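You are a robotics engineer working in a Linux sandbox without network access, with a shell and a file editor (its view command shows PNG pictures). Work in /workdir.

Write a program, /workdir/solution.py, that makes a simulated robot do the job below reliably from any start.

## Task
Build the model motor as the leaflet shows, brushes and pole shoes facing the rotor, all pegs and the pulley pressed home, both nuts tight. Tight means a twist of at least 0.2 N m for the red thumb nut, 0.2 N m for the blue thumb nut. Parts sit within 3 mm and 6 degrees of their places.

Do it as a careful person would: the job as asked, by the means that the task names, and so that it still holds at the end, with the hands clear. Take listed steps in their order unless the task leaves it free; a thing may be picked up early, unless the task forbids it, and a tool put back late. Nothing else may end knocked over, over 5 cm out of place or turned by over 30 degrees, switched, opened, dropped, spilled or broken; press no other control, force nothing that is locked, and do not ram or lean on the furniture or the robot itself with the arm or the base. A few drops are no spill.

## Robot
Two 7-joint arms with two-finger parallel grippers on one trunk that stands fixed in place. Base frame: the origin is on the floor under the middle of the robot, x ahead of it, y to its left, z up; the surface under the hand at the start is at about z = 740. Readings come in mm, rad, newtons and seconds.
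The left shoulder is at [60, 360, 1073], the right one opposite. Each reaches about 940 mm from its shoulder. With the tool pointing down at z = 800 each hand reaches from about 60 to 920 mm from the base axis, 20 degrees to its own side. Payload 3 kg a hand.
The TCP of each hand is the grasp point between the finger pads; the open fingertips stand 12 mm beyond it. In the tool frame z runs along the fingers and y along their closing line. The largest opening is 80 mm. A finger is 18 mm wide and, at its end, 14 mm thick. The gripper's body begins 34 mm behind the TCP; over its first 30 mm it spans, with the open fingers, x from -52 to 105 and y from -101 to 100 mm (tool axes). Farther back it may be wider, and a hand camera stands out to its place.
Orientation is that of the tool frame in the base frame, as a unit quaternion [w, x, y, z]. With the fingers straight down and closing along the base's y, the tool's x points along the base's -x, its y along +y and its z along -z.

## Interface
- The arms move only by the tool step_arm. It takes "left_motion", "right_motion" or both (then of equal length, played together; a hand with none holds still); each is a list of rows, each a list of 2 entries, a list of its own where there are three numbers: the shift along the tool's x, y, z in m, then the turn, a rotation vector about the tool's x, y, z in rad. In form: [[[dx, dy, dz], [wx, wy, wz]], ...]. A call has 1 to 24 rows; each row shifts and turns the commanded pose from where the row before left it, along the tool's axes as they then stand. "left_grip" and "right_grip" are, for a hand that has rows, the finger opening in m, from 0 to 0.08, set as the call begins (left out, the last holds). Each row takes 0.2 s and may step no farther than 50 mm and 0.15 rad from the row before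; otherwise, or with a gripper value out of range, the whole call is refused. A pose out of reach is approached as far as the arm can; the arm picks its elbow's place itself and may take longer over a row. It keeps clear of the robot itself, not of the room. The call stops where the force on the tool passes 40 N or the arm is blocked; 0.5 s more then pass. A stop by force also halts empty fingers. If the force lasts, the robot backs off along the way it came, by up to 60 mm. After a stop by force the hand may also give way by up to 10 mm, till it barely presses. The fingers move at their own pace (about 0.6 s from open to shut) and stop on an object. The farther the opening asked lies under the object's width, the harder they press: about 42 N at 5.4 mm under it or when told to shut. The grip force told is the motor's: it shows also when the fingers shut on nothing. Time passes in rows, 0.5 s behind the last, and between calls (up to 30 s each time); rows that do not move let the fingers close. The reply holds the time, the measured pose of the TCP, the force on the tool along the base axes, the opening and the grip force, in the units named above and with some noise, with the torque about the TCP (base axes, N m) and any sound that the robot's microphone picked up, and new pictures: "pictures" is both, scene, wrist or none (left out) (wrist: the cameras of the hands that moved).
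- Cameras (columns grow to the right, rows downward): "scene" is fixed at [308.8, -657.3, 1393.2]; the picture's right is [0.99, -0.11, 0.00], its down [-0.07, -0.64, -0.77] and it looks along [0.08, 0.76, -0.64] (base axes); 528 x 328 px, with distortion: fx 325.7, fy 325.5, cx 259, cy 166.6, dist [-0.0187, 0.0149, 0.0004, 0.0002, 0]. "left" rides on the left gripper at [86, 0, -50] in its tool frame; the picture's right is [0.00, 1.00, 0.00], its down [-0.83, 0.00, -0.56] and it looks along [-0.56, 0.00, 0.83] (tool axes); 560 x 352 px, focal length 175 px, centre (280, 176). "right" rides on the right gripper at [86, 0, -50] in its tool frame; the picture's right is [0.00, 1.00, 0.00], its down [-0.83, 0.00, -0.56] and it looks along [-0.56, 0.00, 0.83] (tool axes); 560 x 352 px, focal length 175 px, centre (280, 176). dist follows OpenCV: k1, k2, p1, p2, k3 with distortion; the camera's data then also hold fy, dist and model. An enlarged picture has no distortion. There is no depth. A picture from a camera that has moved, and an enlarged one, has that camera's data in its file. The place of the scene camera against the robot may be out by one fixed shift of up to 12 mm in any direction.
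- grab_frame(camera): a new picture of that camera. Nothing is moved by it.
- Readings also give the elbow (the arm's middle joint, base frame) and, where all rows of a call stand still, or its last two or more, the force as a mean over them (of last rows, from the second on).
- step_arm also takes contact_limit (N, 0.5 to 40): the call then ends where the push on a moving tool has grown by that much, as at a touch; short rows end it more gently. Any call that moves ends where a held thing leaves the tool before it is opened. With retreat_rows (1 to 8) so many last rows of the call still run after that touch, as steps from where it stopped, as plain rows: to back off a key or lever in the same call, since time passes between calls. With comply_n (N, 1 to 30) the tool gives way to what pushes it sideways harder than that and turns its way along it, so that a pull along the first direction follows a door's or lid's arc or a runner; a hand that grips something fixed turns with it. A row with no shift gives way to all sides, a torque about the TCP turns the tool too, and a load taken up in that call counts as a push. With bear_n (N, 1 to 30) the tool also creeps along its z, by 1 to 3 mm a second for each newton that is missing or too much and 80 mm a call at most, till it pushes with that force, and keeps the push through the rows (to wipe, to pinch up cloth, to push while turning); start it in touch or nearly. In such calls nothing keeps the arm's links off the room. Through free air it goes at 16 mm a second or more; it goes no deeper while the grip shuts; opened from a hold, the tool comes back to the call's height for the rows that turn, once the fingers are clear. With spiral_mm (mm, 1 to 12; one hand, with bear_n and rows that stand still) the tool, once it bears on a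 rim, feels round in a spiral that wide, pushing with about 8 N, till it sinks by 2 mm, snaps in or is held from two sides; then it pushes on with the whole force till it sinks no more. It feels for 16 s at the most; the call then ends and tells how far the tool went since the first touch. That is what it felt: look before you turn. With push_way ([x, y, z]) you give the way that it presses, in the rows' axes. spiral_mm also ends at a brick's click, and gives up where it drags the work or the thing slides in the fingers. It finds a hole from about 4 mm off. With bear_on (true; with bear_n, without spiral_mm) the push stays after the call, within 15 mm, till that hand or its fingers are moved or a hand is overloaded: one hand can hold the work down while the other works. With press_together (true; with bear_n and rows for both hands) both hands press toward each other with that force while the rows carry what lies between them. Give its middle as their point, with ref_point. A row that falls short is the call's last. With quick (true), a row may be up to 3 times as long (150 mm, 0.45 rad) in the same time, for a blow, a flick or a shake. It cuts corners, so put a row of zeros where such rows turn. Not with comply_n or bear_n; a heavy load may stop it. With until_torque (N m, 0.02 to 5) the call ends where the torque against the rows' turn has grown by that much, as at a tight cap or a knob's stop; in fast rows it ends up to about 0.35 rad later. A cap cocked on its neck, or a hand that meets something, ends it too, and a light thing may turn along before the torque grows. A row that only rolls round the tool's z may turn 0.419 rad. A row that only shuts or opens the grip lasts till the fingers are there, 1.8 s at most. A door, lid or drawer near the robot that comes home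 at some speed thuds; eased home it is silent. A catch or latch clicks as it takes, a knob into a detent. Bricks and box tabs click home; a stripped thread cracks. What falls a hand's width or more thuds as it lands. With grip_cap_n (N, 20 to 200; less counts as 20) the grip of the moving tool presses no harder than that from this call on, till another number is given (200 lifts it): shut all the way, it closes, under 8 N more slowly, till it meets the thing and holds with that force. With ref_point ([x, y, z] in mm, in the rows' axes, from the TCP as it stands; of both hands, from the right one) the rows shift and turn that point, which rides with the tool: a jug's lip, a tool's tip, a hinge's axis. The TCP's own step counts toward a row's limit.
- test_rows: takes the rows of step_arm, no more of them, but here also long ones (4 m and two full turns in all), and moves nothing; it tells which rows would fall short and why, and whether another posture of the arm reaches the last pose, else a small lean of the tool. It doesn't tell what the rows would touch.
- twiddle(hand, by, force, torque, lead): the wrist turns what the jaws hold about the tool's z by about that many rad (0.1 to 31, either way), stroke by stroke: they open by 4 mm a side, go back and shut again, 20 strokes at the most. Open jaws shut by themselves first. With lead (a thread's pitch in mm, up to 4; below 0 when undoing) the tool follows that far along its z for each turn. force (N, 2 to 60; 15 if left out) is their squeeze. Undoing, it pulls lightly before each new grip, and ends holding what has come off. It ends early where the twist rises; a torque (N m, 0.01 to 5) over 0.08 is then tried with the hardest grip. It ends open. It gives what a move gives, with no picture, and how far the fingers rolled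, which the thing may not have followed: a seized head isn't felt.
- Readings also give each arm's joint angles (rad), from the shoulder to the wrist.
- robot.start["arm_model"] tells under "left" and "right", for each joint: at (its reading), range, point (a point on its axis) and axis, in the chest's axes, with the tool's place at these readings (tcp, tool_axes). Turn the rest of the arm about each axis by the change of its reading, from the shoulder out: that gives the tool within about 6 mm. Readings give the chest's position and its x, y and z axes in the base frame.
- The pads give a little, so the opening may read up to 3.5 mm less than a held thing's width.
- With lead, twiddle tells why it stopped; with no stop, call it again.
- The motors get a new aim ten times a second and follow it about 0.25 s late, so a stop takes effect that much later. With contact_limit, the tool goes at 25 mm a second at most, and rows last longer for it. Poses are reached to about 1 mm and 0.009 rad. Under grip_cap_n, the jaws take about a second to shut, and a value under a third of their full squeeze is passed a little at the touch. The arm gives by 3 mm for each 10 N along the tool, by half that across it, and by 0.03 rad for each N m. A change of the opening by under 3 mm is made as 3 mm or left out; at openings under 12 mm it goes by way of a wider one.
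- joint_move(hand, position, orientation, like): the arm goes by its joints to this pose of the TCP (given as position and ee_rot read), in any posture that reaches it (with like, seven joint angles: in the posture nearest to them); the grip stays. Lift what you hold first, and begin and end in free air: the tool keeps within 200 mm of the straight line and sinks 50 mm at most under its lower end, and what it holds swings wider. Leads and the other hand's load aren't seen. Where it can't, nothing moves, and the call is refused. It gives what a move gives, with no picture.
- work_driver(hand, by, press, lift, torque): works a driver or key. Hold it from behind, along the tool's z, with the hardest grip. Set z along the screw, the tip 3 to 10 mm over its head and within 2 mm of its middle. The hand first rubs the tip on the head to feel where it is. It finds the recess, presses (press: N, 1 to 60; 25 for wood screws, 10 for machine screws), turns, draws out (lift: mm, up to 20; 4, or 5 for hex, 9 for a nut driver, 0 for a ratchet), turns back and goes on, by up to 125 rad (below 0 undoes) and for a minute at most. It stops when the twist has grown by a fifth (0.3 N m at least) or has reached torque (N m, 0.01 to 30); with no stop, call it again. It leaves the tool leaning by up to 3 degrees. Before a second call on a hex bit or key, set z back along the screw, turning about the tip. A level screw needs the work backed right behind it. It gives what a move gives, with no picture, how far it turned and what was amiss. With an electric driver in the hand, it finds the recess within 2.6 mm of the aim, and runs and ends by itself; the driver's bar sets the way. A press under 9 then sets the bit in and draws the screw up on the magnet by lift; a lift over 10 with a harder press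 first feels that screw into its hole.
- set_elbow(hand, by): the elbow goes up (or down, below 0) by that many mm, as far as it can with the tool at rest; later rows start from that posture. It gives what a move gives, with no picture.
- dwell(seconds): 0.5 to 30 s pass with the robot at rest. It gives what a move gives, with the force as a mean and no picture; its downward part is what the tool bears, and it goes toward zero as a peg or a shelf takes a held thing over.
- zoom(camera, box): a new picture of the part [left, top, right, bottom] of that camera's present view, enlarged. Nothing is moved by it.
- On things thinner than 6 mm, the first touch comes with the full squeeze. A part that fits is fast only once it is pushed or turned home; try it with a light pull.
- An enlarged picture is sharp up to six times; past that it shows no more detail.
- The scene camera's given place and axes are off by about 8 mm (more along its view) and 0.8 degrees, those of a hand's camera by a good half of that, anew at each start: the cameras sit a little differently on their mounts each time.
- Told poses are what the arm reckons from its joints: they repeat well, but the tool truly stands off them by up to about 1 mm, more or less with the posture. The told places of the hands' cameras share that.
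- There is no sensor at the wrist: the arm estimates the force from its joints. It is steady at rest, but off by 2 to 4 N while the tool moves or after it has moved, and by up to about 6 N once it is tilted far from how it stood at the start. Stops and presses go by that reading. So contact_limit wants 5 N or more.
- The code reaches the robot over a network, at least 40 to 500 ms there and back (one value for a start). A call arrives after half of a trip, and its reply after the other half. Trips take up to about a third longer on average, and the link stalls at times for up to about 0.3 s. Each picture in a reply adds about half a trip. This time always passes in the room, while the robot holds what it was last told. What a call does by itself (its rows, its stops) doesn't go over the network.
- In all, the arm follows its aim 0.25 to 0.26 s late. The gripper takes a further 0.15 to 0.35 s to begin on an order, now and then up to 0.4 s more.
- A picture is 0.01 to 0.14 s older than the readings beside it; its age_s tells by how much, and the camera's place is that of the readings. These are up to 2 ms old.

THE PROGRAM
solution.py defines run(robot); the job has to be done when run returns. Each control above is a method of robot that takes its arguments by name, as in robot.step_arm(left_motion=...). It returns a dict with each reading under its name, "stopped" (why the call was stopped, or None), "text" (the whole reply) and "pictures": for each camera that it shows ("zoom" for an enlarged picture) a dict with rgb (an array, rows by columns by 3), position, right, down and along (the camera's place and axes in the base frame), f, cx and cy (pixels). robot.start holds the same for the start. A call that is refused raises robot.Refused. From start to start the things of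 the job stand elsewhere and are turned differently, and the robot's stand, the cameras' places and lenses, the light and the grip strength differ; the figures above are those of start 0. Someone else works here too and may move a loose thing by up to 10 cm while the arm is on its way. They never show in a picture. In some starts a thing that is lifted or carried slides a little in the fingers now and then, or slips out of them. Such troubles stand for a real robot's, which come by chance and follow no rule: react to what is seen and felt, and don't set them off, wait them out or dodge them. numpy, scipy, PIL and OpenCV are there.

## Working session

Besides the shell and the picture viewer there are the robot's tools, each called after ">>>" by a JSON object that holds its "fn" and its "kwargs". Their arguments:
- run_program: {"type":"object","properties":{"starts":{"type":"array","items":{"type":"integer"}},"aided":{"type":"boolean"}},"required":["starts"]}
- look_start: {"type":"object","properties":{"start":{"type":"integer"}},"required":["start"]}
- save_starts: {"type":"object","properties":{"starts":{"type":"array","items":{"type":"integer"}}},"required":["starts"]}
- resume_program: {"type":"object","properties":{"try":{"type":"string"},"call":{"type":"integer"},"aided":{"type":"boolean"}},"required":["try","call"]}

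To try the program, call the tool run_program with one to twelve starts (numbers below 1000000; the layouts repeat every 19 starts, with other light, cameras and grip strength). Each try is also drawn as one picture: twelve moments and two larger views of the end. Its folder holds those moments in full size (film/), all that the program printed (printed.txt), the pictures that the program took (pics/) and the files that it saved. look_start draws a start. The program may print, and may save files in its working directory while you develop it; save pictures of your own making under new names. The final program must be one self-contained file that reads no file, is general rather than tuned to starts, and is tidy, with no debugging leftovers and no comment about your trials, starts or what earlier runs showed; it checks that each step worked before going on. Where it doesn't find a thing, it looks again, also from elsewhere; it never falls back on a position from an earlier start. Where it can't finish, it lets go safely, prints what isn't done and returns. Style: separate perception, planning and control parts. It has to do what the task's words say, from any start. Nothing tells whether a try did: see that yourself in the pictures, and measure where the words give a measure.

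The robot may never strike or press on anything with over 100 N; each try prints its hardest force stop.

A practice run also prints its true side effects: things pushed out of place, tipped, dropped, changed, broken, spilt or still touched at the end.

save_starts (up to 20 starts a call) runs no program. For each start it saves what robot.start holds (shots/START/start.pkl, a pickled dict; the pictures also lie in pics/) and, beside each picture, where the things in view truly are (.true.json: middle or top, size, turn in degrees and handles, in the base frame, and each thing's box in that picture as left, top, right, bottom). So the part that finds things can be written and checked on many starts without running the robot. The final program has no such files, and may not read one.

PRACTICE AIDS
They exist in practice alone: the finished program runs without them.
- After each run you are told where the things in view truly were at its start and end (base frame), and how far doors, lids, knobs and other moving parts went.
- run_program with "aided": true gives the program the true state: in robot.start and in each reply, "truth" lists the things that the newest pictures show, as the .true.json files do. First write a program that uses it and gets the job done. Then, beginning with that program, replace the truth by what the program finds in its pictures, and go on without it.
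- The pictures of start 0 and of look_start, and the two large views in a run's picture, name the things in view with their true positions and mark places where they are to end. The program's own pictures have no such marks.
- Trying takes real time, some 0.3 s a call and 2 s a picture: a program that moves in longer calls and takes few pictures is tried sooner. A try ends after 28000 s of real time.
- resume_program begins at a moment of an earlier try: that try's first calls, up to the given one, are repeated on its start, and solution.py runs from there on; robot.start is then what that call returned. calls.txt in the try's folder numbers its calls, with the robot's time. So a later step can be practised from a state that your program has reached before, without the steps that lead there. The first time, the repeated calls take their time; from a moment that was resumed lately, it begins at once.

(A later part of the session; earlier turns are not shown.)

View /workdir/tmp/a.png

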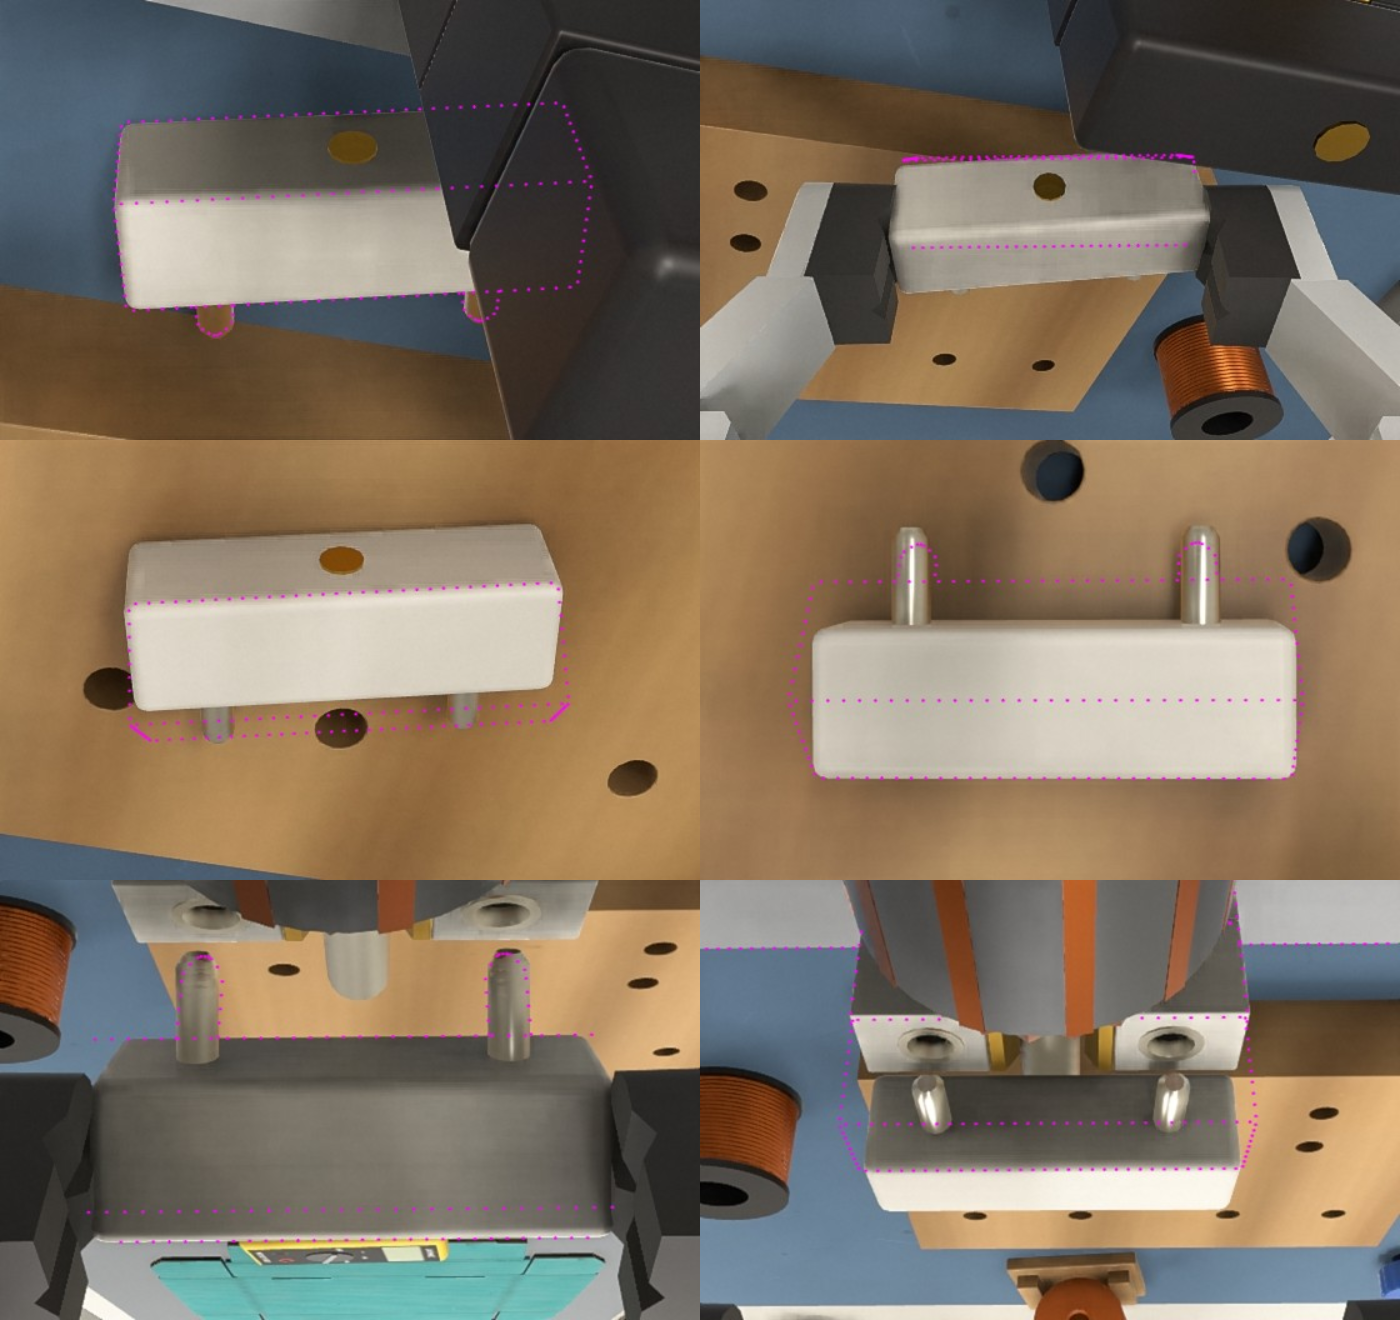

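```bash
cd /workdir; W=190 dev/lg 042_start29 'located white cap .array..459' 'picking white cap 1s l w47.5 tcp. 3'; cat src/c_vision.py
```

```text
  located white cap (array([459.,  29., 747.]), array([1., 0., 0.])) TRUE [{'centre': [459.0, 28.0, 747.0], 'tilt': 90}]
  picking white cap 1s None
  picking white cap 1s None
 538 741.0 join r  [467.4  25.5 871.2] F [ 0.7  1.6 -0.8] w 0.0 
 539 742.5 step r right_grip=0.057 [467.5  25.6 842.2] F [ 0.4  0.9 -1. ] w 57.0 
  look 541 True sup 0.88/116 [0.4 0.4 0. ][0.1 0.2 0.5]
 542 745.0 step r  [464.8  25.5 796.2] F [-1.   1.9 -2.1] w 57.0 
  look 544 True sup 0.84/89 [-0.2  0.1 -0.2][ 0.2  0.1 -0.1]
 545 748.8 step r contact_limi=7.0 [461.   24.3 757.2] F [-0.8 -1.   0.1] w 57.0 
 546 750.5 step r right_grip=0.0 [461.2  24.2 757.3] F [-0.8 -0.9  0.2] w 47.4 
 547 751.9 step r contact_limi=16 [461.1  24.2 769.1] F [ 1.  -0.3 -1.3] w 47.4 
 548 753.3 step r  [461.1  24.3 802.5] F [ 0.6 -1.1 -0.7] w 47.4 
  load 551 slid=True sup 0.50/81 [-10.5   0.1   9. ][ 0.8 42.6 -0.3]
  laying white cap 0s r w47.5 tcp[10. -0. 21.] tilt5 str0.0 at[504. 111. 791.]
 552 764.4 step r  [461.2  23.9 832.5] F [-0.6  0.3 -1. ] w 47.4 
 553 765.8 join r  [503.  111.6 860.7] F [-0.1  0.3 -1.7] w 47.4 
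 554 768.6 step r contact_limi=7.0 [503.7 112.4 805.1] F [-1.5  0.9 -1.7] w 47.4 
 555 770.8 step r contact_limi=7.0 [504.1 112.  787.9] F [-0.7  1.1  0.4] w 47.4 
 556 772.3 step r right_grip=0.056 [504.1 112.  787.9] F [-0.6  1.1  0.7] w 56.4 
 557 773.9 step r  [507.3 112.9 832. ] F [-0.4  0.4 -2.2] w 56.4 
  look 559 True sup 0.45/116 [ 0.2  0.3 -0.2][ 1.8 -0.6  1.8]


# ======================================================================================
# Perception: pictures, and fitting shapes to them
# ======================================================================================

NOMINAL_MOUNT = frame_from((86, 0, -50), (-0.827, 0, -0.5623), (-0.5623, 0, 0.827))
FINE = np.float32(127)  # Maps of pictures are kept as whole numbers, in so many steps to the unit.


def sample(image, pixels):
    """Bilinear look-up of an image at an array of (column, row)."""
    grid = pixels.astype(np.float32).reshape(len(pixels), -1, 2)
    values = cv2.remap(image, grid, None, cv2.INTER_LINEAR, borderMode=cv2.BORDER_REPLICATE)
    return values.reshape(pixels.shape[:-1] + image.shape[2:])


class View:
    """One undistorted picture of a hand camera, with what may stand in its way."""

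    def __init__(self, picture, tool, mount, hiders=()):
        self.rgb = picture["rgb"]
        self.focal = picture["f"]
        self.centre = np.array([picture["cx"], picture["cy"]]) - 0.5
        self.size = np.array(self.rgb.shape[1::-1])
        self.tool = tool
        self.camera = tool @ mount
        self.hiders = list(hiders)
        smooth = self.smoothed()
        self.slopes = [np.int16(np.rint(cv2.Sobel(smooth, -1, *order, scale=FINE / 8))) for order in ((1, 0), (0, 1))]
        self.grain = max(float(np.median(np.linalg.norm(self.slopes[0][::2, ::2], axis=2))) / FINE, 0.35)

    def smoothed(self):
        return cv2.GaussianBlur(self.rgb.astype(np.float32), (0, 0), 1.0)

    def pixels(self, in_camera):
        return in_camera[..., :2] / np.maximum(in_camera[..., 2:], 1.0) * self.focal + self.centre

    def project(self, points):
        return self.pixels(carry(inverse(self.camera), points))

    def rays(self, pixels):
        flat = (np.asarray(pixels, float) - self.centre) / self.focal
        return np.concatenate([flat, np.ones_like(flat[..., :1])], axis=-1) @ self.camera[:3, :3].T

    def contains(self, pixels, margin=2):
        return np.all((pixels >= margin) & (pixels <= self.size - 1 - margin), axis=-1)

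    def shows(self, points, others=()):
        """Which points are in the picture and not behind a known thing."""
        free = self.contains(self.project(points))
        eye = self.camera[:3, 3]
        for shape, frame in [*self.hiders, *others]:
            towards, to_middle = unit(points - eye), carry(frame, shape.middle) - eye
            near = free & (np.linalg.norm(np.cross(towards, to_middle), axis=1) < shape.radius)
            if near.any():
                back = inverse(frame)
                free[near] = ~shape.blocks(carry(back, points[near]), carry(back, eye))
        return free

    def strength(self, contrast):
        """0 to 1: how surely a colour slope is an edge and not grain or shading."""
        return contrast ** 2 / (contrast ** 2 + (1.5 + 3 * self.grain) ** 2)


@dataclass
class Matches:
    """Points of a shape's edges, and the lines in a picture on which they were found."""
    points: np.ndarray
    normals: np.ndarray
    targets: np.ndarray
    strengths: np.ndarray
    weights: np.ndarray
    scales: np.ndarray
    groups: np.ndarray

    def misfit(self, view, in_camera):
        """Distance of each point from its line, in mm at the thing."""
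        return (np.sum(view.pixels(carry(in_camera, self.points)) * self.normals, axis=1) - self.targets) * self.scales


def match_edges(shape, view, in_camera, reach, others=()):
    """Looks across each visible edge, up to reach mm to either side, for the likeliest slope."""
    index = shape.edges_seen_from(inverse(in_camera)[:3, 3])
    index = index[view.shows(carry(view.camera @ in_camera, shape.edge_points[index]), others)]
    if len(index) < 5:
        return None
    points = shape.edge_points[index]
    seen = carry(in_camera, points)
    pixels, scales = view.pixels(seen), seen[:, 2] / view.focal
    along = view.pixels(carry(in_camera, points + 0.1 * shape.edge_tangents[index])) - pixels
    weights = shape.edge_weights[index] * np.minimum(np.linalg.norm(along, axis=1) * scales / 0.1, 1.0)
    along = unit(along)
    normals = along[:, ::-1] * (1, -1)
    span = max(reach / np.median(scales), 2.0)
    offsets = np.arange(-np.ceil(span) - 1, np.ceil(span) + 2)
    grid = pixels[:, None] + offsets[:, None] * normals[:, None]
    gx, gy = (sum(sample(slope, grid + k * along[:, None]) / FINE for k in (-1.5, 0, 1.5)) / 3 for slope in view.slopes)
    across = np.linalg.norm(gx * normals[:, :1, None] + gy * normals[:, 1:, None], axis=2)
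    askew = np.linalg.norm(gx * along[:, :1, None] + gy * along[:, 1:, None], axis=2)
    before, middle, after = across[:, :-2], across[:, 1:-1], across[:, 2:]
    strengths = view.strength(np.maximum(across - askew, 0)[:, 1:-1]) * ((middle >= before) & (middle > after))
    best = np.argmax(strengths * middle ** 0.3 * np.exp(-(offsets[1:-1] / span) ** 2), axis=1)
    rows = np.arange(len(best))
    a, b, c = before[rows, best], middle[rows, best], after[rows, best]
    found = offsets[1:-1][best] + np.clip((a - c) / np.minimum(2 * (a - 2 * b + c), -1e-6), -0.5, 0.5)
    return Matches(points, normals, np.sum(pixels * normals, axis=1) + found, strengths[rows, best], weights, scales,
                   shape.edge_groups[index])


def align(shape, views, in_camera, spread, reaches, others=()):
    """Finds the parameters for which in_camera(parameters, view) lays the shape on its edges.

    The parameters start at zero and are held to about +- spread; reaches narrows the search round by round.
    """
    spread = np.asarray(spread, float)
    values = np.zeros(len(spread))
    nudges = np.diag(spread * 1e-3)
    for reach in reaches:
        found = [(view, match_edges(shape, view, in_camera(values, view), reach, others)) for view in views]
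        found = [(view, matches) for view, matches in found if matches is not None]
        if not found:
            break
        trust = np.concatenate([matches.strengths * matches.weights for _, matches in found])
        noise = np.concatenate([np.maximum(0.35 * reach, 0.7 * matches.scales) for _, matches in found])

        def misfits(parameters):
            return np.concatenate([matches.misfit(view, in_camera(parameters, view)) for view, matches in found])

        errors = misfits(values)
        jacobian = np.column_stack([(misfits(values + nudge) - errors) * 1e3 for nudge in nudges])
        step = np.zeros(len(spread))
        for _ in range(4):
            weights = trust / (1 + ((errors + jacobian @ step) / noise) ** 2) ** 2 / (2 * noise) ** 2
            normal = jacobian.T @ (weights[:, None] * jacobian) + np.eye(len(spread))
            step = -np.linalg.solve(normal, jacobian.T @ (weights * errors) + values / spread)
        values = values + step * spread
    return values


def strict_mean(values, weights, groups):
    """A mean in which a small group that fails counts for more than its size."""
    sizes = np.bincount(groups, weights)
    means = np.bincount(groups, weights * values) / np.maximum(sizes, 1e-9)
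    return np.exp(np.sqrt(sizes) @ np.log(means + 0.1) / max(np.sqrt(sizes).sum(), 1e-9)) - 0.1


def edge_support(shape, views, frame, others=(), tolerance=0.7):
    """How well the pictures bear out the visible edges (0 to 1), and their length in samples."""
    borne, weights, groups = [np.zeros(1)], [np.full(1, 1e-3)], [np.zeros(1, int)]
    for view in views:
        in_camera = inverse(view.camera) @ frame
        matches = match_edges(shape, view, in_camera, 1.2 * tolerance, others)
        if matches is not None:
            close = np.exp(-(matches.misfit(view, in_camera) / np.maximum(tolerance, 1.5 * matches.scales)) ** 2)
            borne.append(matches.strengths * close)
            weights.append(matches.weights)
            groups.append(2 * matches.groups + (np.abs(matches.normals[:, 0]) > 0.707))
    weights = np.concatenate(weights)
    return strict_mean(np.concatenate(borne), weights, np.concatenate(groups)), weights.sum()


def about_middle(shape, frame, six):
    """The pose moved by a shift and a turn about the shape's middle, both along the outer axes."""
    middle = carry(frame, shape.middle)
    return pose(middle + six[:3], rotation_of(six[3:])) @ pose(-middle) @ frame


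def fit_pose(shape, views, frame, spread, reaches=(3, 3, 2, 1.2, 0.8, 0.6), others=()):
    """Refines a pose in the base frame; spread holds three lengths and three angles in degrees."""
    def in_camera(six, view):
        return inverse(view.camera) @ about_middle(shape, frame, six)

    spread = np.r_[spread[:3], np.radians(spread[3:])]
    return about_middle(shape, frame, align(shape, views, in_camera, spread, reaches, others))


def fit_in_jaws(shape, view, others, in_tool, pivot, play, start=(0, 0, 0)):
    """Refines the pose of a held shape in the tool's frame; gives (support, pose).

    The pads leave it free to slide between them and to swivel about the pivot, by about play (mm, degrees),
    and to cock a little. start is such a change to begin from: (along x, along z, degrees).
    """
    begin = pose(pivot) @ shift(start[0], 0, start[1]) @ turn("y", start[2])

    def changed(six):
        return begin @ twist(six) @ pose(-pivot) @ in_tool

    to_camera = inverse(view.camera) @ view.tool
    spread = [play[0], 0.3, play[0], *np.radians([0.2 + play[1] / 6, play[1], 0.3])]
    reaches = (3, 2, 1.2, 0.8, 0.6) if play[0] > 1 else (1.5, 1, 0.8, 0.6)
    found = changed(align(shape, [view], lambda six, _: to_camera @ changed(six), spread, reaches, others))
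    return edge_support(shape, [view], view.tool @ found, others)[0], found


def fit_mount(shape, views, wide_views, frame, mount):
    """Fits a camera's mount together with the pose of a shape that lies flat; gives (support, mount, pose)."""
    def frame_at(values):
        return frame @ twist(np.r_[values[6:9], 0, 0, values[9]])

    def in_camera(values, view):
        return inverse(view.tool @ mount @ twist(values[:6])) @ frame_at(values)

    values = align(shape, views + wide_views, in_camera, [5, 5, 8, 0.01, 0.01, 0.01, 8, 8, 1, 0.02],
                   [12, 12, 8, 8, 5, 5, 3, 3, 2, 1, 0.8, 0.6, 0.6])
    supports = [edge_support(shape, [view], view.camera @ in_camera(values, view))[0] for view in views]
    return np.mean(supports), mount @ twist(values[:6]), frame_at(values)


def bore_is_as_thought(view, frame):
    """Whether the pulley's face in view is bored or plain as its pose says; the bore shows dark."""
    face = np.sign(carry(inverse(frame), view.camera[:3, 3])[0])
    around = np.array([twin[:3, 1] for twin in round_about("x")])
    middle, rim = (sample(view.smoothed(), view.project(carry(frame, 8 * face * X + np.vstack([r * around for r in radii]))))
                   .sum(axis=-1) for radii in ((1, 2, 3), (8, 11)))
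    return (middle.mean() < 0.75 * np.median(rim)) == (face < 0)
```

```bash
cd /workdir; cat src/d_search.py
```

```text
# ======================================================================================
# Perception: finding things in wide views of the table
# ======================================================================================

# Red against green, yellow against blue and log brightness against the white table: (means, spreads).
TONES = {
    "red": ((0.35, 0.19, -0.7), (0.10, 0.08, 0.7)), "orange": ((0.26, 0.30, -0.55), (0.07, 0.07, 0.6)),
    "yellow": ((0.06, 0.29, -0.25), (0.05, 0.08, 0.6)), "green": ((-0.23, 0.03, -0.7), (0.09, 0.07, 0.7)),
    "blue": ((-0.08, -0.26, -0.6), (0.06, 0.07, 0.7)), "black": ((0.0, -0.015, -1.35), (0.04, 0.045, 0.5)),
    "white": ((0.0, -0.01, 0.05), (0.035, 0.04, 0.4)), "metal": ((-0.01, -0.02, -0.3), (0.035, 0.045, 0.6)),
    "grey": ((-0.01, -0.02, -0.25), (0.03, 0.035, 0.4)), "iron": ((0.02, 0.0, -0.65), (0.07, 0.07, 0.6)),
    "brass": ((0.08, 0.27, -0.5), (0.08, 0.11, 0.8)), "copper": ((0.22, 0.24, -0.8), (0.11, 0.10, 0.8)),
    "wood": ((0.07, 0.125, -0.38), (0.035, 0.04, 0.5)),
}
COLOURS = list(TONES)
SLANTS = 8
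SURE = 0.55
FIRST_GUESSES, ALL_GUESSES = 7, 22


def sphere(count):
    """Directions spread evenly over the sphere."""
    z = 1 - (2 * np.arange(count) + 1) / count
    angles = np.arange(count) * np.pi * (3 - np.sqrt(5))
    return np.column_stack([np.sqrt(1 - z * z) * np.cos(angles), np.sqrt(1 - z * z) * np.sin(angles), z])


SIGHT_LINES = sphere(240)


def white_of(rgb):
    """The colour of the white table top in a picture that shows plenty of it."""
    pixels = rgb.reshape(-1, 3).astype(float)
    darkest = pixels.min(axis=1)
    low, high = np.percentile(darkest, [85, 97])
    return pixels[(darkest >= low) & (darkest <= high)].mean(axis=0)


def packed(maps):
    return np.array([np.int8(np.rint(values * FINE)) for values in maps])


class Panorama(View):
    """A wide view with half-sized maps of how well each pixel suits a colour or an edge's slant."""

    def __init__(self, picture, white, tool, mount, hiders=()):
        super().__init__(picture, tool, mount, hiders)
        red, green, blue = (self.smoothed()[::2, ::2] / white).astype(np.float32).transpose(2, 0, 1)
        total = red + green + blue + 0.1
        tones = np.stack([(red - green) / total, ((red + green) / 2 - blue) / total, np.log(total / 3)], axis=-1)
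        self.likeness = packed(np.exp(-0.5 * np.sum(((tones - np.float32(mean)) / np.float32(spread)) ** 2, axis=-1))
                               for mean, spread in TONES.values())
        gx, gy = (slope / FINE for slope in self.slopes)
        xx, yy, xy = np.sum(gx * gx, axis=2), np.sum(gy * gy, axis=2), np.sum(gx * gy, axis=2)
        strength, slant = self.strength(np.sqrt(xx + yy) / 1.5), np.arctan2(2 * xy, xx - yy)
        self.edges = packed(cv2.dilate(strength * np.exp(2.5 * (np.cos(slant - 2 * np.pi * k / SLANTS) - 1)),
                                       np.ones((2, 2)))[::2, ::2] for k in range(SLANTS))
        self.widened = {}

    def half_pixels(self, length):
        """About how many pixels of the maps a length on the table spans."""
        return length * self.focal / 2 / (self.camera[2, 3] - TABLE)

    def near_edges(self, slack):
        """The edge maps, widened by slack mm, and weakened where edges run all ways."""
        slack = max(round(self.half_pixels(slack)), 1)
        if slack not in self.widened:
            kernel = cv2.getStructuringElement(cv2.MORPH_ELLIPSE, (2 * slack - 1, 2 * slack - 1))
            maps = np.array([cv2.GaussianBlur(cv2.dilate(edges / FINE, kernel), (0, 0), 0.8 * slack) for edges in self.edges])
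            self.widened[slack] = packed(maps - 0.5 * maps.mean(axis=0))
        return self.widened[slack]

    def promise(self, shape):
        """High where the shape's colours and edges of several slants come together."""
        reach = self.half_pixels(min(shape.radius, 60))
        promise = cv2.GaussianBlur(self.likeness[COLOURS.index(shape.colours[0])] / FINE, (0, 0), reach / 5)
        for colour in {"brass", "copper"}.intersection(shape.colours):
            patches = cv2.blur(self.likeness[COLOURS.index(colour)] / FINE, (3, 3))
            promise *= 0.1 + np.minimum(cv2.dilate(patches, np.ones((int(2 * reach),) * 2)), 0.6)
        slants = np.array([cv2.blur(edges / FINE, (int(2.2 * reach),) * 2) for edges in self.edges]).clip(0)
        return promise * np.minimum(np.sqrt(np.max(slants[:SLANTS // 2] * slants[SLANTS // 2:], axis=0)), 0.025)

    def look_up(self, maps, layers, in_camera):
        scale = self.focal / 2 / np.maximum(in_camera[..., 2], 1)
        column, row = (np.clip(in_camera[..., k] * scale + (self.centre[k] / 2 + 0.5), 0, maps.shape[2 - k] - 1)
                       .astype(np.int32) for k in (0, 1))
        return maps[layers, row, column].mean(axis=-1) / FINE


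@functools.lru_cache(maxsize=None)
def looks_of(shape, sight_line):
    """Edge and surface samples (about the middle) that show from one of the sight lines, and how telling they are."""
    eye = shape.middle + 400 * SIGHT_LINES[sight_line]
    edges, skin = shape.edges_seen_from(eye), shape.skin_seen_from(eye)
    edges = edges if len(edges) else np.arange(len(shape.edge_points))
    lengths = np.cumsum(shape.edge_weights[edges] * np.linalg.norm(
        np.cross(shape.edge_tangents[edges], SIGHT_LINES[sight_line]), axis=1))
    edges = edges[np.searchsorted(lengths, (np.arange(72) + 0.5) / 72 * lengths[-1])]
    telling = (len(skin) / len(shape.skin_points)) ** 0.3
    skin = skin[np.linspace(0, len(skin) - 1, 32).astype(int)]
    return (shape.edge_points[edges] - shape.middle, shape.edge_tangents[edges], shape.skin_points[skin] - shape.middle,
            np.array([COLOURS.index(colour) for colour in shape.skin_colours[skin]]), telling)


class Templates:
    """A shape in many attitudes, as a panorama would show it near one point."""

    def __init__(self, shape, view, rotations, near):
        self.view = view
        self.eye, self.axes = view.camera[:3, 3], view.camera[:3, :3]
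        sight_lines = np.argmax((unit(self.eye - near) @ rotations) @ SIGHT_LINES.T, axis=1)
        *samples, self.colours, self.telling = map(np.array, zip(*(looks_of(shape, k) for k in sight_lines)))
        self.edges, tangents, self.skin = (np.float32(rows @ rotations.transpose(0, 2, 1) @ self.axes) for rows in samples)
        seen = self.edges + (near - self.eye) @ self.axes
        along = view.pixels(seen + tangents) - view.pixels(seen)
        self.slants = np.rint(np.arctan2(along[..., 0], -along[..., 1]) / np.pi * SLANTS).astype(int) % SLANTS

    def scores(self, attitudes, middles, slack, stride=1):
        """How well edges and colours agree, for pairs of an attitude's index and a place of the middle."""
        view, middles = self.view, np.float32((middles - self.eye) @ self.axes)[:, None]
        some = attitudes, slice(None, None, stride)
        edges = view.look_up(view.near_edges(slack), self.slants[some], middles + self.edges[some])
        colours = view.look_up(view.likeness, self.colours[some], middles + self.skin[some])
        return edges * (0.2 + colours) * self.telling[attitudes]


def attitudes_of(thing, rests, step):
    """Rotations for all headings of the rests, without look-alikes, and the middle's height for each."""
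    twins = np.array(thing.twins)[:, :3, :3]
    rotations, heights = np.empty((0, 3, 3)), []
    for up, lift in rests:
        height = TABLE + lift - np.min((thing.shape.corners - thing.shape.middle) @ up)
        for degrees in np.arange(*thing.headings, step):
            rotation = (turn("z", degrees) @ upright(up))[:3, :3]
            traces = rotations.reshape(-1, 9) @ (rotation @ twins).reshape(-1, 9).T
            if np.all(traces < 1 + 2 * np.cos(np.radians(0.8 * step))):
                rotations = np.vstack([rotations, rotation[None]])
                heights.append(height)
    return rotations, np.array(heights)


def scan(shape, view, spots, rotations, heights, slack):
    """Tries the shape in every attitude on the sight lines to some neighbouring spots; gives (score, pose) pairs."""
    eye = view.camera[:3, 3]
    middles = eye + (spots - eye) * ((heights[:, None] - eye[2]) / (spots[:, 2] - eye[2]))[..., None]
    templates = Templates(shape, view, rotations, middles.mean(axis=(0, 1)))
    attitude, spot = np.indices(middles.shape[:2]).reshape(2, -1)
    for stride, keep in ((5, len(spot) // 25 + 100), (1, 30)):
        scores = np.concatenate([templates.scores(attitude[some], middles[attitude[some], spot[some]], slack, stride)
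                                 for some in np.array_split(np.arange(len(spot)), len(spot) // 8000 + 1)])
        best = np.argsort(-scores)[:keep]
        attitude, spot, scores = attitude[best], spot[best], scores[best]
    return [(score, pose(middles[a, s], rotations[a]) @ pose(-shape.middle)) for score, a, s in zip(scores, attitude, spot)]


def likely_spots(shape, views, area, others, step, count):
    """Free spots of the area where the shape might lie, each with the view that looks most steeply on it."""
    xs, ys = (np.arange(low, high, step) for low, high in area)
    spots = np.stack([*np.meshgrid(xs, ys), np.full((len(ys), len(xs)), TABLE + 10)], axis=-1).reshape(-1, 3)
    steepness, promise = np.zeros((2, len(views), len(spots)))
    for k, view in enumerate(views):
        pixels = view.project(spots)
        whole = view.contains(pixels, 2 * view.half_pixels(min(shape.radius, 60)))
        steepness[k] = unit(view.camera[:3, 3] - spots)[:, 2] * (0.5 * view.contains(pixels) + whole)
        inside = np.flatnonzero(steepness[k] > 0)
        if len(inside):
            promise[k, inside] = view.promise(shape)[tuple((pixels[inside, ::-1] / 2).astype(int).T)]
    chosen = steepness.argmax(axis=0)
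    promise = promise[chosen, np.arange(len(spots))]
    order = np.argsort(-promise)
    order = order[promise[order] > 0.02 * promise.max()]
    for other, frame in others:
        near = np.linalg.norm(spots[order] - carry(frame, other.middle), axis=1) < other.radius + 10
        near[near] = other.depth(carry(inverse(frame), spots[order[near]] - (0, 0, 3))) < -1
        order = order[~near]
    return spots[order[:count]], chosen[order[:count]]


def same_pose(thing, a, b, distance, degrees):
    return (np.linalg.norm(carry(a, thing.shape.middle) - carry(b, thing.shape.middle)) < distance
            and any(gap(a @ twin, b)[1] < degrees for twin in thing.twins))


def is_platform(shape):
    """Whether parts may lie on it: the holders, the rests and the base."""
    return shape.colours[0] in ("wood", "grey")


def onto_platform(shape, frame, view, others):
    """Slides a pose that was guessed on the table up the line of sight, if a platform is under it."""
    middle = carry(frame, shape.middle)
    ray = view.camera[:3, 3] - middle
    lifted = pose(HOLDER_HEIGHT * ray / ray[2]) @ frame
    probe = np.r_[carry(lifted, shape.middle)[:2], TABLE + HOLDER_HEIGHT - 3]
    on_top = any(is_platform(other) and other.depth(carry(inverse(place), probe)) < -3 for other, place in others)
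    return lifted if on_top else frame


def guesses(thing, views, area, others, rests, lift):
    """The best distinct coarse poses of a thing, then the best of further places; each with the view that gave it.

    It is tried on the given rests or, with none, any way up; lift mm over the table.
    """
    shape, any_way_up = thing.shape, not rests
    slack = np.clip(shape.radius / 22, 1.5, 5) + any_way_up
    step = np.clip(np.degrees(3 * slack / shape.radius), 16 if any_way_up else 4, 20)
    rotations, heights = attitudes_of(thing, rests or [(up, 0) for up in sphere(int(40000 / step ** 2))], step)
    taken = [body for body in others if not (isinstance(thing, Part) and is_platform(body[0]))]
    spots, chosen = likely_spots(shape, views, area, taken, 1.0 + 1.3 * slack, 1500000 // len(rotations))
    cells = np.column_stack([chosen, spots[:, :2] // 70])
    found = []
    for cell in np.unique(cells, axis=0):
        view, here = views[int(cell[0])], spots[np.all(cells == cell, axis=1)]
        found += [(score, frame, view) for score, frame in scan(shape, view, here, rotations, heights + lift, slack)]
    found.sort(key=lambda entry: -entry[0])
    kept = []
    for score, frame, view in found:
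        apart = (6 * slack, 30) if len(kept) < FIRST_GUESSES else (12 + shape.radius / 3, 100)
        if len(kept) < ALL_GUESSES and score > 0.4 * found[0][0] and not any(
                same_pose(thing, frame, other, *apart) for other, _ in kept):
            kept.append((frame, view))
    return [(frame if lift else onto_platform(shape, frame, view, others), view) for frame, view in kept]


def climb(shape, views, frame, steps, count=200):
    """Improves a coarse pose by trying ever smaller random changes; the rows of steps span them."""
    random = np.random.default_rng(0)
    for size in 0.7 ** np.arange(7):
        changes = size * random.normal(size=(count, len(steps))) @ steps
        middle = carry(frame, shape.middle)
        rotations = Rotation.from_rotvec(changes[:, 3:]).as_matrix() @ frame[:3, :3]
        scores = sum(Templates(shape, view, rotations, middle).scores(np.arange(count), middle + changes[:, :3], 3 * size)
                     for view in views)
        frame = about_middle(shape, frame, changes[np.argsort(-scores)[:count // 25]].mean(axis=0))
    return frame


def colour_support(shape, views, frame, others):
    """How well the shape's visible surface has its colours (0 to 1)."""
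    values, groups = [np.zeros(1)], [np.array([COLOURS.index(shape.colours[0])])]
    for view in views:
        index = shape.skin_seen_from(carry(inverse(frame), view.camera[:3, 3]))[::2]
        points = carry(frame, shape.skin_points[index])
        shown = view.shows(points, others)
        columns, rows = (view.project(points[shown]) / 2 + 0.5).astype(int).T
        groups.append(np.array([COLOURS.index(colour) for colour in shape.skin_colours[index[shown]]], int))
        values.append(view.likeness[groups[-1], rows, columns] / FINE)
    values = np.concatenate(values)
    return strict_mean(values, np.ones(len(values)), np.concatenate(groups))


def clearances(points, others):
    """How far each point is from the table and the other things; negative inside them."""
    rooms, middle = points[:, 2] - TABLE, points.mean(axis=0)
    reach = np.linalg.norm(points - middle, axis=1).max()
    for other, place in others:
        if np.linalg.norm(carry(place, other.middle) - middle) < other.radius + reach:
            rooms = np.minimum(rooms, other.depth(carry(inverse(place), points)))
    return rooms


def overlap(shape, frame, others):
    """How deep the shape reaches into the table or into other things; negative: how far it floats above them."""
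    return -clearances(carry(frame, np.vstack([shape.cloud[::4], shape.centre])), others).min()


def is_borne(shape, frame, others):
    """Whether the shape could stay in this pose: it touches something on every side of its centre."""
    points = carry(frame, shape.cloud)
    rooms = clearances(points, others)
    feet = points[rooms < max(rooms.min(), 0) + 2.5] - carry(frame, shape.centre)
    return all((feet @ way[:3, 0]).max() > -3 for way in round_about("z", 30))


def out_of_table(shape, frame):
    """The pose, raised by what little it may have sunk into the table."""
    return shift(z=np.clip(TABLE - carry(frame, shape.corners)[:, 2].min(), 0, 2.5)) @ frame


def evidence_for(shape, views, frame, others):
    """0 to 1: how surely the panoramas show the shape at this pose."""
    support, length = edge_support(shape, views, frame, others, 1.2)
    shown = min(length / (1.5 * min(shape.radius, 50)), 1)
    return support * shown * min(colour_support(shape, views, frame, others) / 0.5, 1)


def belief_in(shape, views, frame, others):
    """The evidence for a pose, weakened if the shape could not lie like that."""
    sound = np.interp(overlap(shape, frame, others), (-35, -12, 4, 8), (0, 1, 1, 0))
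    return evidence_for(shape, views, frame, others) * sound * (1 if is_borne(shape, frame, others) else 0.75)


def views_onto(point, views):
    return [view for view in views
            if view.contains(view.project(point), 20) and unit(view.camera[:3, 3] - point)[2] > 0.65]


def sharpen(thing, frame, view, views, others):
    """Fits a coarse pose to all views, both as it lies and free to tilt and rise; gives (belief, pose)."""
    shape, middle = thing.shape, carry(frame, thing.shape.middle)
    views = list(dict.fromkeys([view, *views_onto(middle, views)]))
    steps = np.diag([3, 3, 1, 0.2, 0.2, min(6 / shape.radius, 0.15)])
    lying, poses = [climb(shape, views, frame, steps[[0, 1, 5]], 100)], []
    if isinstance(thing, Part):
        ray = unit(view.camera[:3, 3] - middle)
        free = climb(shape, views, pose(7 * ray) @ frame, np.vstack([steps, [*(9 * ray), 0, 0, 0]]))
        free = fit_pose(shape, views, free, (2, 2, 3, 5, 5, 3), (3, 2, 1.5, 1.2), others)
        lying.append(thing.rest_near(free, 3.5, 7))
        poses.append((0.0, out_of_table(shape, free)))
    poses += [(0.05 * thing.stands_still(place), fit_pose(shape, views, place, (2, 2, 0.1, 0.1, 0.1, 2), (3, 2, 1.2), others))
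              for place in lying if place is not None]
    return max(((bonus + belief_in(shape, views, place, others), place) for bonus, place in poses), key=first)


def area_around(point, reach):
    return (point[0] - reach, point[0] + reach), (point[1] - reach, point[1] + reach)


def find(thing, views, area, others, mistaken=(), lift=0):
    """The likeliest pose of a thing within an area ((x from, to), (y from, to)), but for mistaken ones; as (belief, pose).

    A part that may have fallen is also sought on its other faces, and then any way up; with a lift, so high over the table.
    """
    finds = [(0.0, None)]

    def best():
        return max(map(first, finds))

    def seek(where, rests):
        for count, (frame, view) in enumerate(guesses(thing, views, where, others, rests, lift)):
            if count < FIRST_GUESSES or best() < SURE + 0.1:
                belief, frame = sharpen(thing, frame, view, views, others)
                if not any(same_pose(thing, frame, wrong, 5, 20) for wrong in mistaken):
                    finds.append((belief, frame))

    seek(area, thing.rests)
    if isinstance(thing, Part) and (best() < SURE or thing.last_seen is not None):
        for up in thing.odd_ups:
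            seek(area, [(up, 0)])
        if best() < SURE + 0.15:
            seek(area, [])
        if 0.1 < best() < SURE + 0.15:
            seek(area_around(carry(max(finds, key=first)[1], thing.shape.middle), 30), [])
    return max(finds, key=first)


def find_on_seat(part, seat, views, others):
    """The likeliest pose of a part that has come down on its own seat, home or not; as (belief, pose)."""
    shape, finds = part.shape, [(0.0, None)]
    views = views_onto(seat[:3, 3], views)
    for out in np.arange(0, part.travel + 6, 4) if views else ():
        start = seat @ pose(-out * part.way)
        for frame in (start, climb(shape, views, start, np.diag([1.5, 1.5, 2, 0.12, 0.12, 0.06]))):
            frame = fit_pose(shape, views, frame, (1.5, 1.5, 2, 4, 4, 3), (3, 2, 1.5, 1.2), others)
            if (carry(inverse(seat) @ frame, shape.middle) - shape.middle) @ part.way < 2.5:
                finds.append((evidence_for(shape, views, frame, others), frame))
    return max(finds, key=first)


def find_aloft(part, views, point, others, mistaken=()):
    """As find, for a part that lies on top of something tall near a point."""
    if not views_onto(point, views):
        return 0.0, None
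    return max((find(part, views, area_around(point, 160), others, mistaken, lift) for lift in (30, 60, 90)), key=first)
```

```bash
cd /workdir; W=170 dev/lg 042_start14 '== 7 green' '== 8' | grep -v 'join\|  look\|  way' | head -120
```

```text
== 7 green brush holder call 654
  picking green brush holder 4s r w25.5 tcp[-7.  0. 20.] tilt0 str0.5 at[ 384. -275.  754.]
 655 1004.0 step r  [451.3 -60.5 866. ] F [ 0.4  1.9 -0.3] w 22.0 
 657 1007.7 step r right_grip=0.034 [ 383.9 -275.1  839.2] F [0.6 1.2 1. ] w 33.8 
 660 1010.6 step r  [ 383.1 -273.6  794.2] F [-0.4  0.5  1.1] w 33.8 
 663 1014.8 step r contact_limi=7.0 [ 384.2 -273.4  753.6] F [0.  0.2 1.5] w 33.8 
 664 1016.1 step r right_grip=0.0 [ 384.1 -273.4  753.4] F [-0.4  0.1  1.1] w 25.1 
 665 1017.6 step r contact_limi=16 [ 384.1 -273.4  764.9] F [ 0.3  0.7 -0.6] w 25.1 
 666 1019.1 step r  [ 383.9 -273.3  798.2] F [-0.2  0.2 -0.5] w 25.1 
  load 668 slid=False sup 0.73/107 [0.1 0.1 0. ][ 0.  -0.3 -0. ]
  placing green brush holder 0s None
  handover green brush holder 1s ['r w25.5 tcp[-7. -0. 21.] tilt50 str0.0 at[499.  60. 902.]', 'l w13.5 tcp[ 0.  0. 50.] tilt50 str0.6 at[506.  85. 917.]']
 669 1022.4 step r  [ 383.7 -273.7  862.5] F [ 1.1 -0.2  0.7] w 25.1 
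  load 672 slid=False sup 0.76/107 [-0.   0.  -0.1][ 0.   0.1 -0.1]
 675 1034.7 step l left_grip=0.022 [526.9 134.7 962.2] F [-0.6 -1.2  0.3] w 22.0 
 678 1038.4 step l contact_limi=7.0 [517.2 110.2 939.6] F [-1.6 -1.   1.4] w 22.0 
 681 1042.1 step l contact_limi=7.0 [507.9  86.2 917.1] F [-3.2 -1.4  1.7] w 22.0 
 682 1043.4 step l left_grip=0.0 [507.9  86.  917.3] F [-3.3 -1.9  1.9] w 12.9 
 683 1045.0 step r right_grip=0.034 [498.6  59.7 902.1] F [ 0.5 -2.7  0.7] w 34.2 
 684 1047.0 step r  [517.   17.2 941.3] F [ 1.1 -2.1  0.9] w 34.2 
  load 686 slid=False sup 0.75/79 [-0.1 -0.  -0.2][ 0.  -0.1 -0. ]
  placing green brush holder 0s l w13.5 tcp[-0. -2. 51.] tilt0 str0.0 at[535. -60. 813.]
 687 1049.7 step r  [516.6  17.3 970.6] F [ 0.5 -2.3  2.1] w 34.2 
 689 1054.0 step l  [507.4  86.6 981.8] F [-1.9 -0.4  0.3] w 12.9 
 692 1060.0 step l  [534.2 -59.7 873.2] F [-0.4 -0.8  1.1] w 12.5 
  load 695 slid=True sup 0.83/72 [-1.2 -0.   4.8][ 0.2  2.6 -0. ]
  placing green brush holder 0s l w13.5 tcp[-0. -3. 56.] tilt3 str0.0 at[536. -60. 818.]
 696 1064.8 step l  [534.1 -59.7 903. ] F [-0.6  0.4 -0.4] w 12.5 
 698 1066.9 step l  [536.1 -60.4 878.4] F [-1.7 -0.2  0.3] w 12.5 
  load 700 slid=False sup 0.84/74 [ 0.  -0.  -0.1][ 0.   0.1 -0. ]
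  motor 701 True sup 0.72/554 [-0.1 -0.3  0.7][ 0.  -0.  -0.1] [500.2  -98.   762.57]
 702 1071.8 step l contact_limi=7.0 [536.7 -59.7 838.7] F [-1.4  0.   0.2] w 12.5 
  load 704 slid=False sup 0.69/74 [ 0. -0. -0.][ 0.  0. -0.]
  motor 705 True sup 0.73/487 [-0.1 -0.  -0. ][ 0.  0. -0.] [500.24 -98.09 762.56]
 706 1076.4 step l contact_limi=14 [536.6 -60.1 828.6] F [-2.3  2.2  5.1] w 12.5 
 707 1079.2 step l  [538.1 -61.5 822. ] F [-4.   2.2 19.5] w 12.5 
 708 1080.5 step l  [538.1 -61.6 821.9] F [-6.6  4.  26.8] w 12.5 
 709 1081.8 step l  [538.  -62.2 820.6] F [-8.4  5.5 31.7] w 12.5 
 710 1082.7 step l  [538.  -62.2 820.5] F [-9.5  5.4 36.8] w 12.9 
 711 1083.8 step l  [538.2 -61.5 820.5] F [-4.9  1.6  2.5] w 12.5 row 1: the force on the tool passed its limit at 43 N
 712 1084.7 step l  [538.2 -61.1 820.5] F [-1.2  0.1  3.5] w 12.5 
 713 1086.3 step l left_grip=0.022 [537.1 -61.  819.6] F [-1.1  0.2 -0.4] w 21.7 
 714 1088.0 step l  [538.5 -60.5 860.1] F [ 0.1  0.5 -1.3] w 21.7 
  seat 717 proud=2.21 sup 0.62 0.70 base [ 0.2 -0.1 -0. ][ 0.1  0.  -0. ] felt [-1.1 -2.   1.7]
  regripping green brush holder 0s r w13.5 tcp[ 0. -2. 32.] tilt15 str0.0 at[535. -60. 797.]
 721 1101.5 step r right_grip=0.022 [556.1 -60.3 878.6] F [ 0.7 -0.5  1.3] w 22.0 
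 724 1104.4 step r  [548.1 -60.3 835.6] F [ 1.2 -0.2  0.5] w 22.0 
 727 1108.7 step r contact_limi=7.0 [535.6 -59.9 797.4] F [ 1.  -1.1  0.9] w 22.0 
 728 1110.0 step r right_grip=0.0 [535.7 -60.1 797.5] F [ 1.  -1.1  1.1] w 14.1 
 729 1112.2 step r  [535.9 -59.9 797.5] F [-8.3 -6.2 25.8] w 14.1 
 730 1113.5 step r  [535.9 -59.7 797.4] F [-9.4 -6.6 34. ] w 14.1 
 731 1114.8 step r  [535.9 -59.5 797.4] F [-3.7 -2.7  6.1] w 14.1 row 3: the force on the tool passed its limit at 44 N
 732 1116.5 step r  [536.  -59.1 797.4] F [-4.1 -2.5  6.4] w 14.1 row 6: the force on the tool passed its limit at 47 N
 733 1117.9 step r  [536.  -59.  797.4] F [-5.  -1.6  7.7] w 14.1 row 4: the force on the tool passed its limit at 52 N
 734 1118.9 step r  [536.  -59.3 797.4] F [-2.3  0.5  5.2] w 14.1 
 735 1120.6 step r right_grip=0.022 [536.  -59.5 797.3] F [ 0.2 -0.2  2.1] w 22.0 
 736 1122.3 step r  [548.2 -60.7 835.2] F [0.3 0.2 1.5] w 22.0 
  seat 739 proud=3.82 sup 0.63 0.64 base [-0.6 -0.1 -0.8][-0.1  0.  -0. ] felt [ 1.  -0.8  3.5]
  regripping green brush holder 0s r w13.5 tcp[ 0. -2. 32.] tilt15 str0.0 at[535. -60. 797.]
 740 1126.1 step r  [548.7 -60.4 865.5] F [1.3 0.9 0.8] w 22.0 
 742 1128.0 step r right_grip=0.022 [556.7 -59.8 879.1] F [0.3 0.  0.8] w 22.0 
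 745 1130.9 step r  [547.7 -59.3 836.2] F [ 0.2 -0.7  1.9] w 22.0 
 748 1135.1 step r contact_limi=7.0 [536.1 -60.  796.8] F [ 1.5 -0.4  1.2] w 22.0 
 749 1136.2 step r right_grip=0.0 [536.2 -59.8 797. ] F [1.8 0.1 1.1] w 14.1 
 750 1138.5 step r  [536.2 -59.5 797. ] F [-9.1 -6.1 28.1] w 14.1 
 751 1139.8 step r  [536.2 -59.1 797.3] F [-14.1  -6.6  38. ] w 14.1 
 752 1141.0 step r  [536.2 -58.9 797.2] F [-3.1 -2.8  5.8] w 14.1 row 2: the force on the tool passed its limit at 46 N
 753 1142.7 step r  [536.2 -58.7 797.2] F [-2.7 -3.1  4.9] w 14.1 row 6: the force on the tool passed its limit at 47 N
 754 1144.2 step r  [536.2 -58.7 797.1] F [-4.  -2.4  5.6] w 14.1 row 4: the force on the tool passed its limit at 55 N
 755 1145.1 step r  [536.3 -58.9 797.1] F [-6.1 -0.9  6.5] w 14.1 
 756 1146.8 step r right_grip=0.022 [536.3 -59.  797.1] F [1.1 0.3 0.9] w 22.0 
 757 1148.5 step r  [549.3 -59.3 834.3] F [ 0.5 -0.1  1. ] w 22.0 
  seat 760 proud=3.93 sup 0.52 0.64 base [-0.1  0.   0.1][-0.  0. -0.] felt [ 0.7 -1.1  4.6]
  regripping green brush holder 0s r w13.5 tcp[ 0. -2. 32.] tilt15 str0.0 at[535. -60. 798.]
 761 1152.2 step r  [549.1 -59.4 864. ] F [ 1.5 -0.2  0.5] w 22.0 
 763 1154.2 step r right_grip=0.022 [557.  -60.3 879.7] F [ 0.9 -0.1  1.4] w 22.0 
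 766 1157.1 step r  [545.4 -58.3 838.3] F [ 0.1 -0.4  2.3] w 22.0 
 769 1161.2 step r contact_limi=7.0 [535.6 -60.2 799.1] F [0.4 0.5 1.7] w 22.0 
 770 1162.5 step r right_grip=0.0 [535.6 -59.9 798.9] F [-0.1  1.5  1.9] w 14.1 
 771 1165.1 step r  [535.8 -59.6 799. ] F [-11.5  -5.5  31.5] w 14.1 
 772 1166.8 step r  [535.8 -59.6 798.9] F [-0.9  0.9  2.3] w 14.1 
 773 1168.1 step r right_grip=0.022 [535.8 -59.7 798.9] F [-0.1 -0.1  1.8] w 22.0 
 774 1169.8 step r  [544.6 -60.  837.8] F [1.3 0.1 0.4] w 22.0 
  seat 777 proud=4.79 sup 0.58 0.65 base [ 0.2 -0.   0.2][-0. -0.  0.] felt [ 0.  -2.   5.4]
  regripping green brush holder 0s r w13.5 tcp[ 0. -2. 32.] tilt15 str0.0 at[535. -60. 799.]
 778 1173.6 step r  [543.9 -60.  867.6] F [0.7 0.4 1.5] w 22.0 
 780 1175.6 step r right_grip=0.022 [557.1 -60.1 881.1] F [0.  0.7 0. ] w 22.0 
 783 1178.5 step r  [545.7 -59.6 838. ] F [ 0.9 -0.5  1.6] w 22.0 
 786 1182.6 step r contact_limi=7.0 [536.9 -59.4 798.5] F [ 0.9 -0.7  0.8] w 22.0 
 787 1183.9 step r right_grip=0.0 [536.9 -59.4 798.8] F [ 0.9 -0.6  0.9] w 14.1 
 788 1186.2 step r  [537.  -59.2 798.8] F [-10.8  -6.9  30.3] w 14.1 
 789 1188.0 step r  [537.  -59.3 798.8] F [ 0.4 -2.   2.3] w 14.1 
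 790 1189.3 step r right_grip=0.022 [537.  -59.3 799. ] F [0.9 0.  1.9] w 22.0 
 791 1191.0 step r  [549.7 -58.9 837.5] F [ 1.1 -0.5  1.4] w 22.0 
  seat 794 proud=3.98 sup 0.59 0.63 base [-0.1 -0.   0. ][0. 0. 0.] felt [ 0.5 -1.7  5.2]
  regripping green brush holder 0s r w13.5 tcp[ 0. -2. 32.] tilt15 str0.0 at[535. -60. 798.]
 795 1194.8 step r  [550.1 -59.4 867.1] F [-0.4 -0.9  0.4] w 22.0 
 797 1196.7 step r right_grip=0.022 [556.8 -60.2 880.3] F [-0.4 -0.8  1.1] w 22.0 
 800 1199.6 step r  [545.9 -59.5 838.8] F [1.8 0.  1.7] w 22.0 
 803 1203.7 step r contact_limi=7.0 [537.9 -59.3 798.5] F [0.2 0.1 2.4] w 22.0 
 804 1205.0 step r right_grip=0.0 [538.  -59.4 798.7] F [ 0.1 -0.4  2.6] w 14.1 
 805 1207.6 step r  [538.  -59.1 798.7] F [-8.8 -5.7 30.8] w 14.1 
 806 1209.1 step r  [538.  -59.3 798.7] F [2.2 1.1 3.5] w 14.1 
 807 1210.4 step r right_grip=0.022 [536.7 -59.1 798.5] F [-0.4  0.   0.1] w 22.0 
 808 1212.1 step r  [549.9 -59.5 836. ] F [ 0.1 -1.1  0.7] w 22.0 
  seat 811 proud=4.13 sup 0.63 0.64 base [ 0.1 -0.1 -0.2][ 0. -0.  0.] felt [ 0.4 -1.9  5.4]
 812 1215.7 step r  [549.5 -59.3 866. ] F [ 0.7 -0.4  0.6] w 22.0 
!! not done: green brush holder, red pole shoe, blue pole shoe, first coil, second coil, bridge, red nut, blue nut
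== end 813 165.708767536
```

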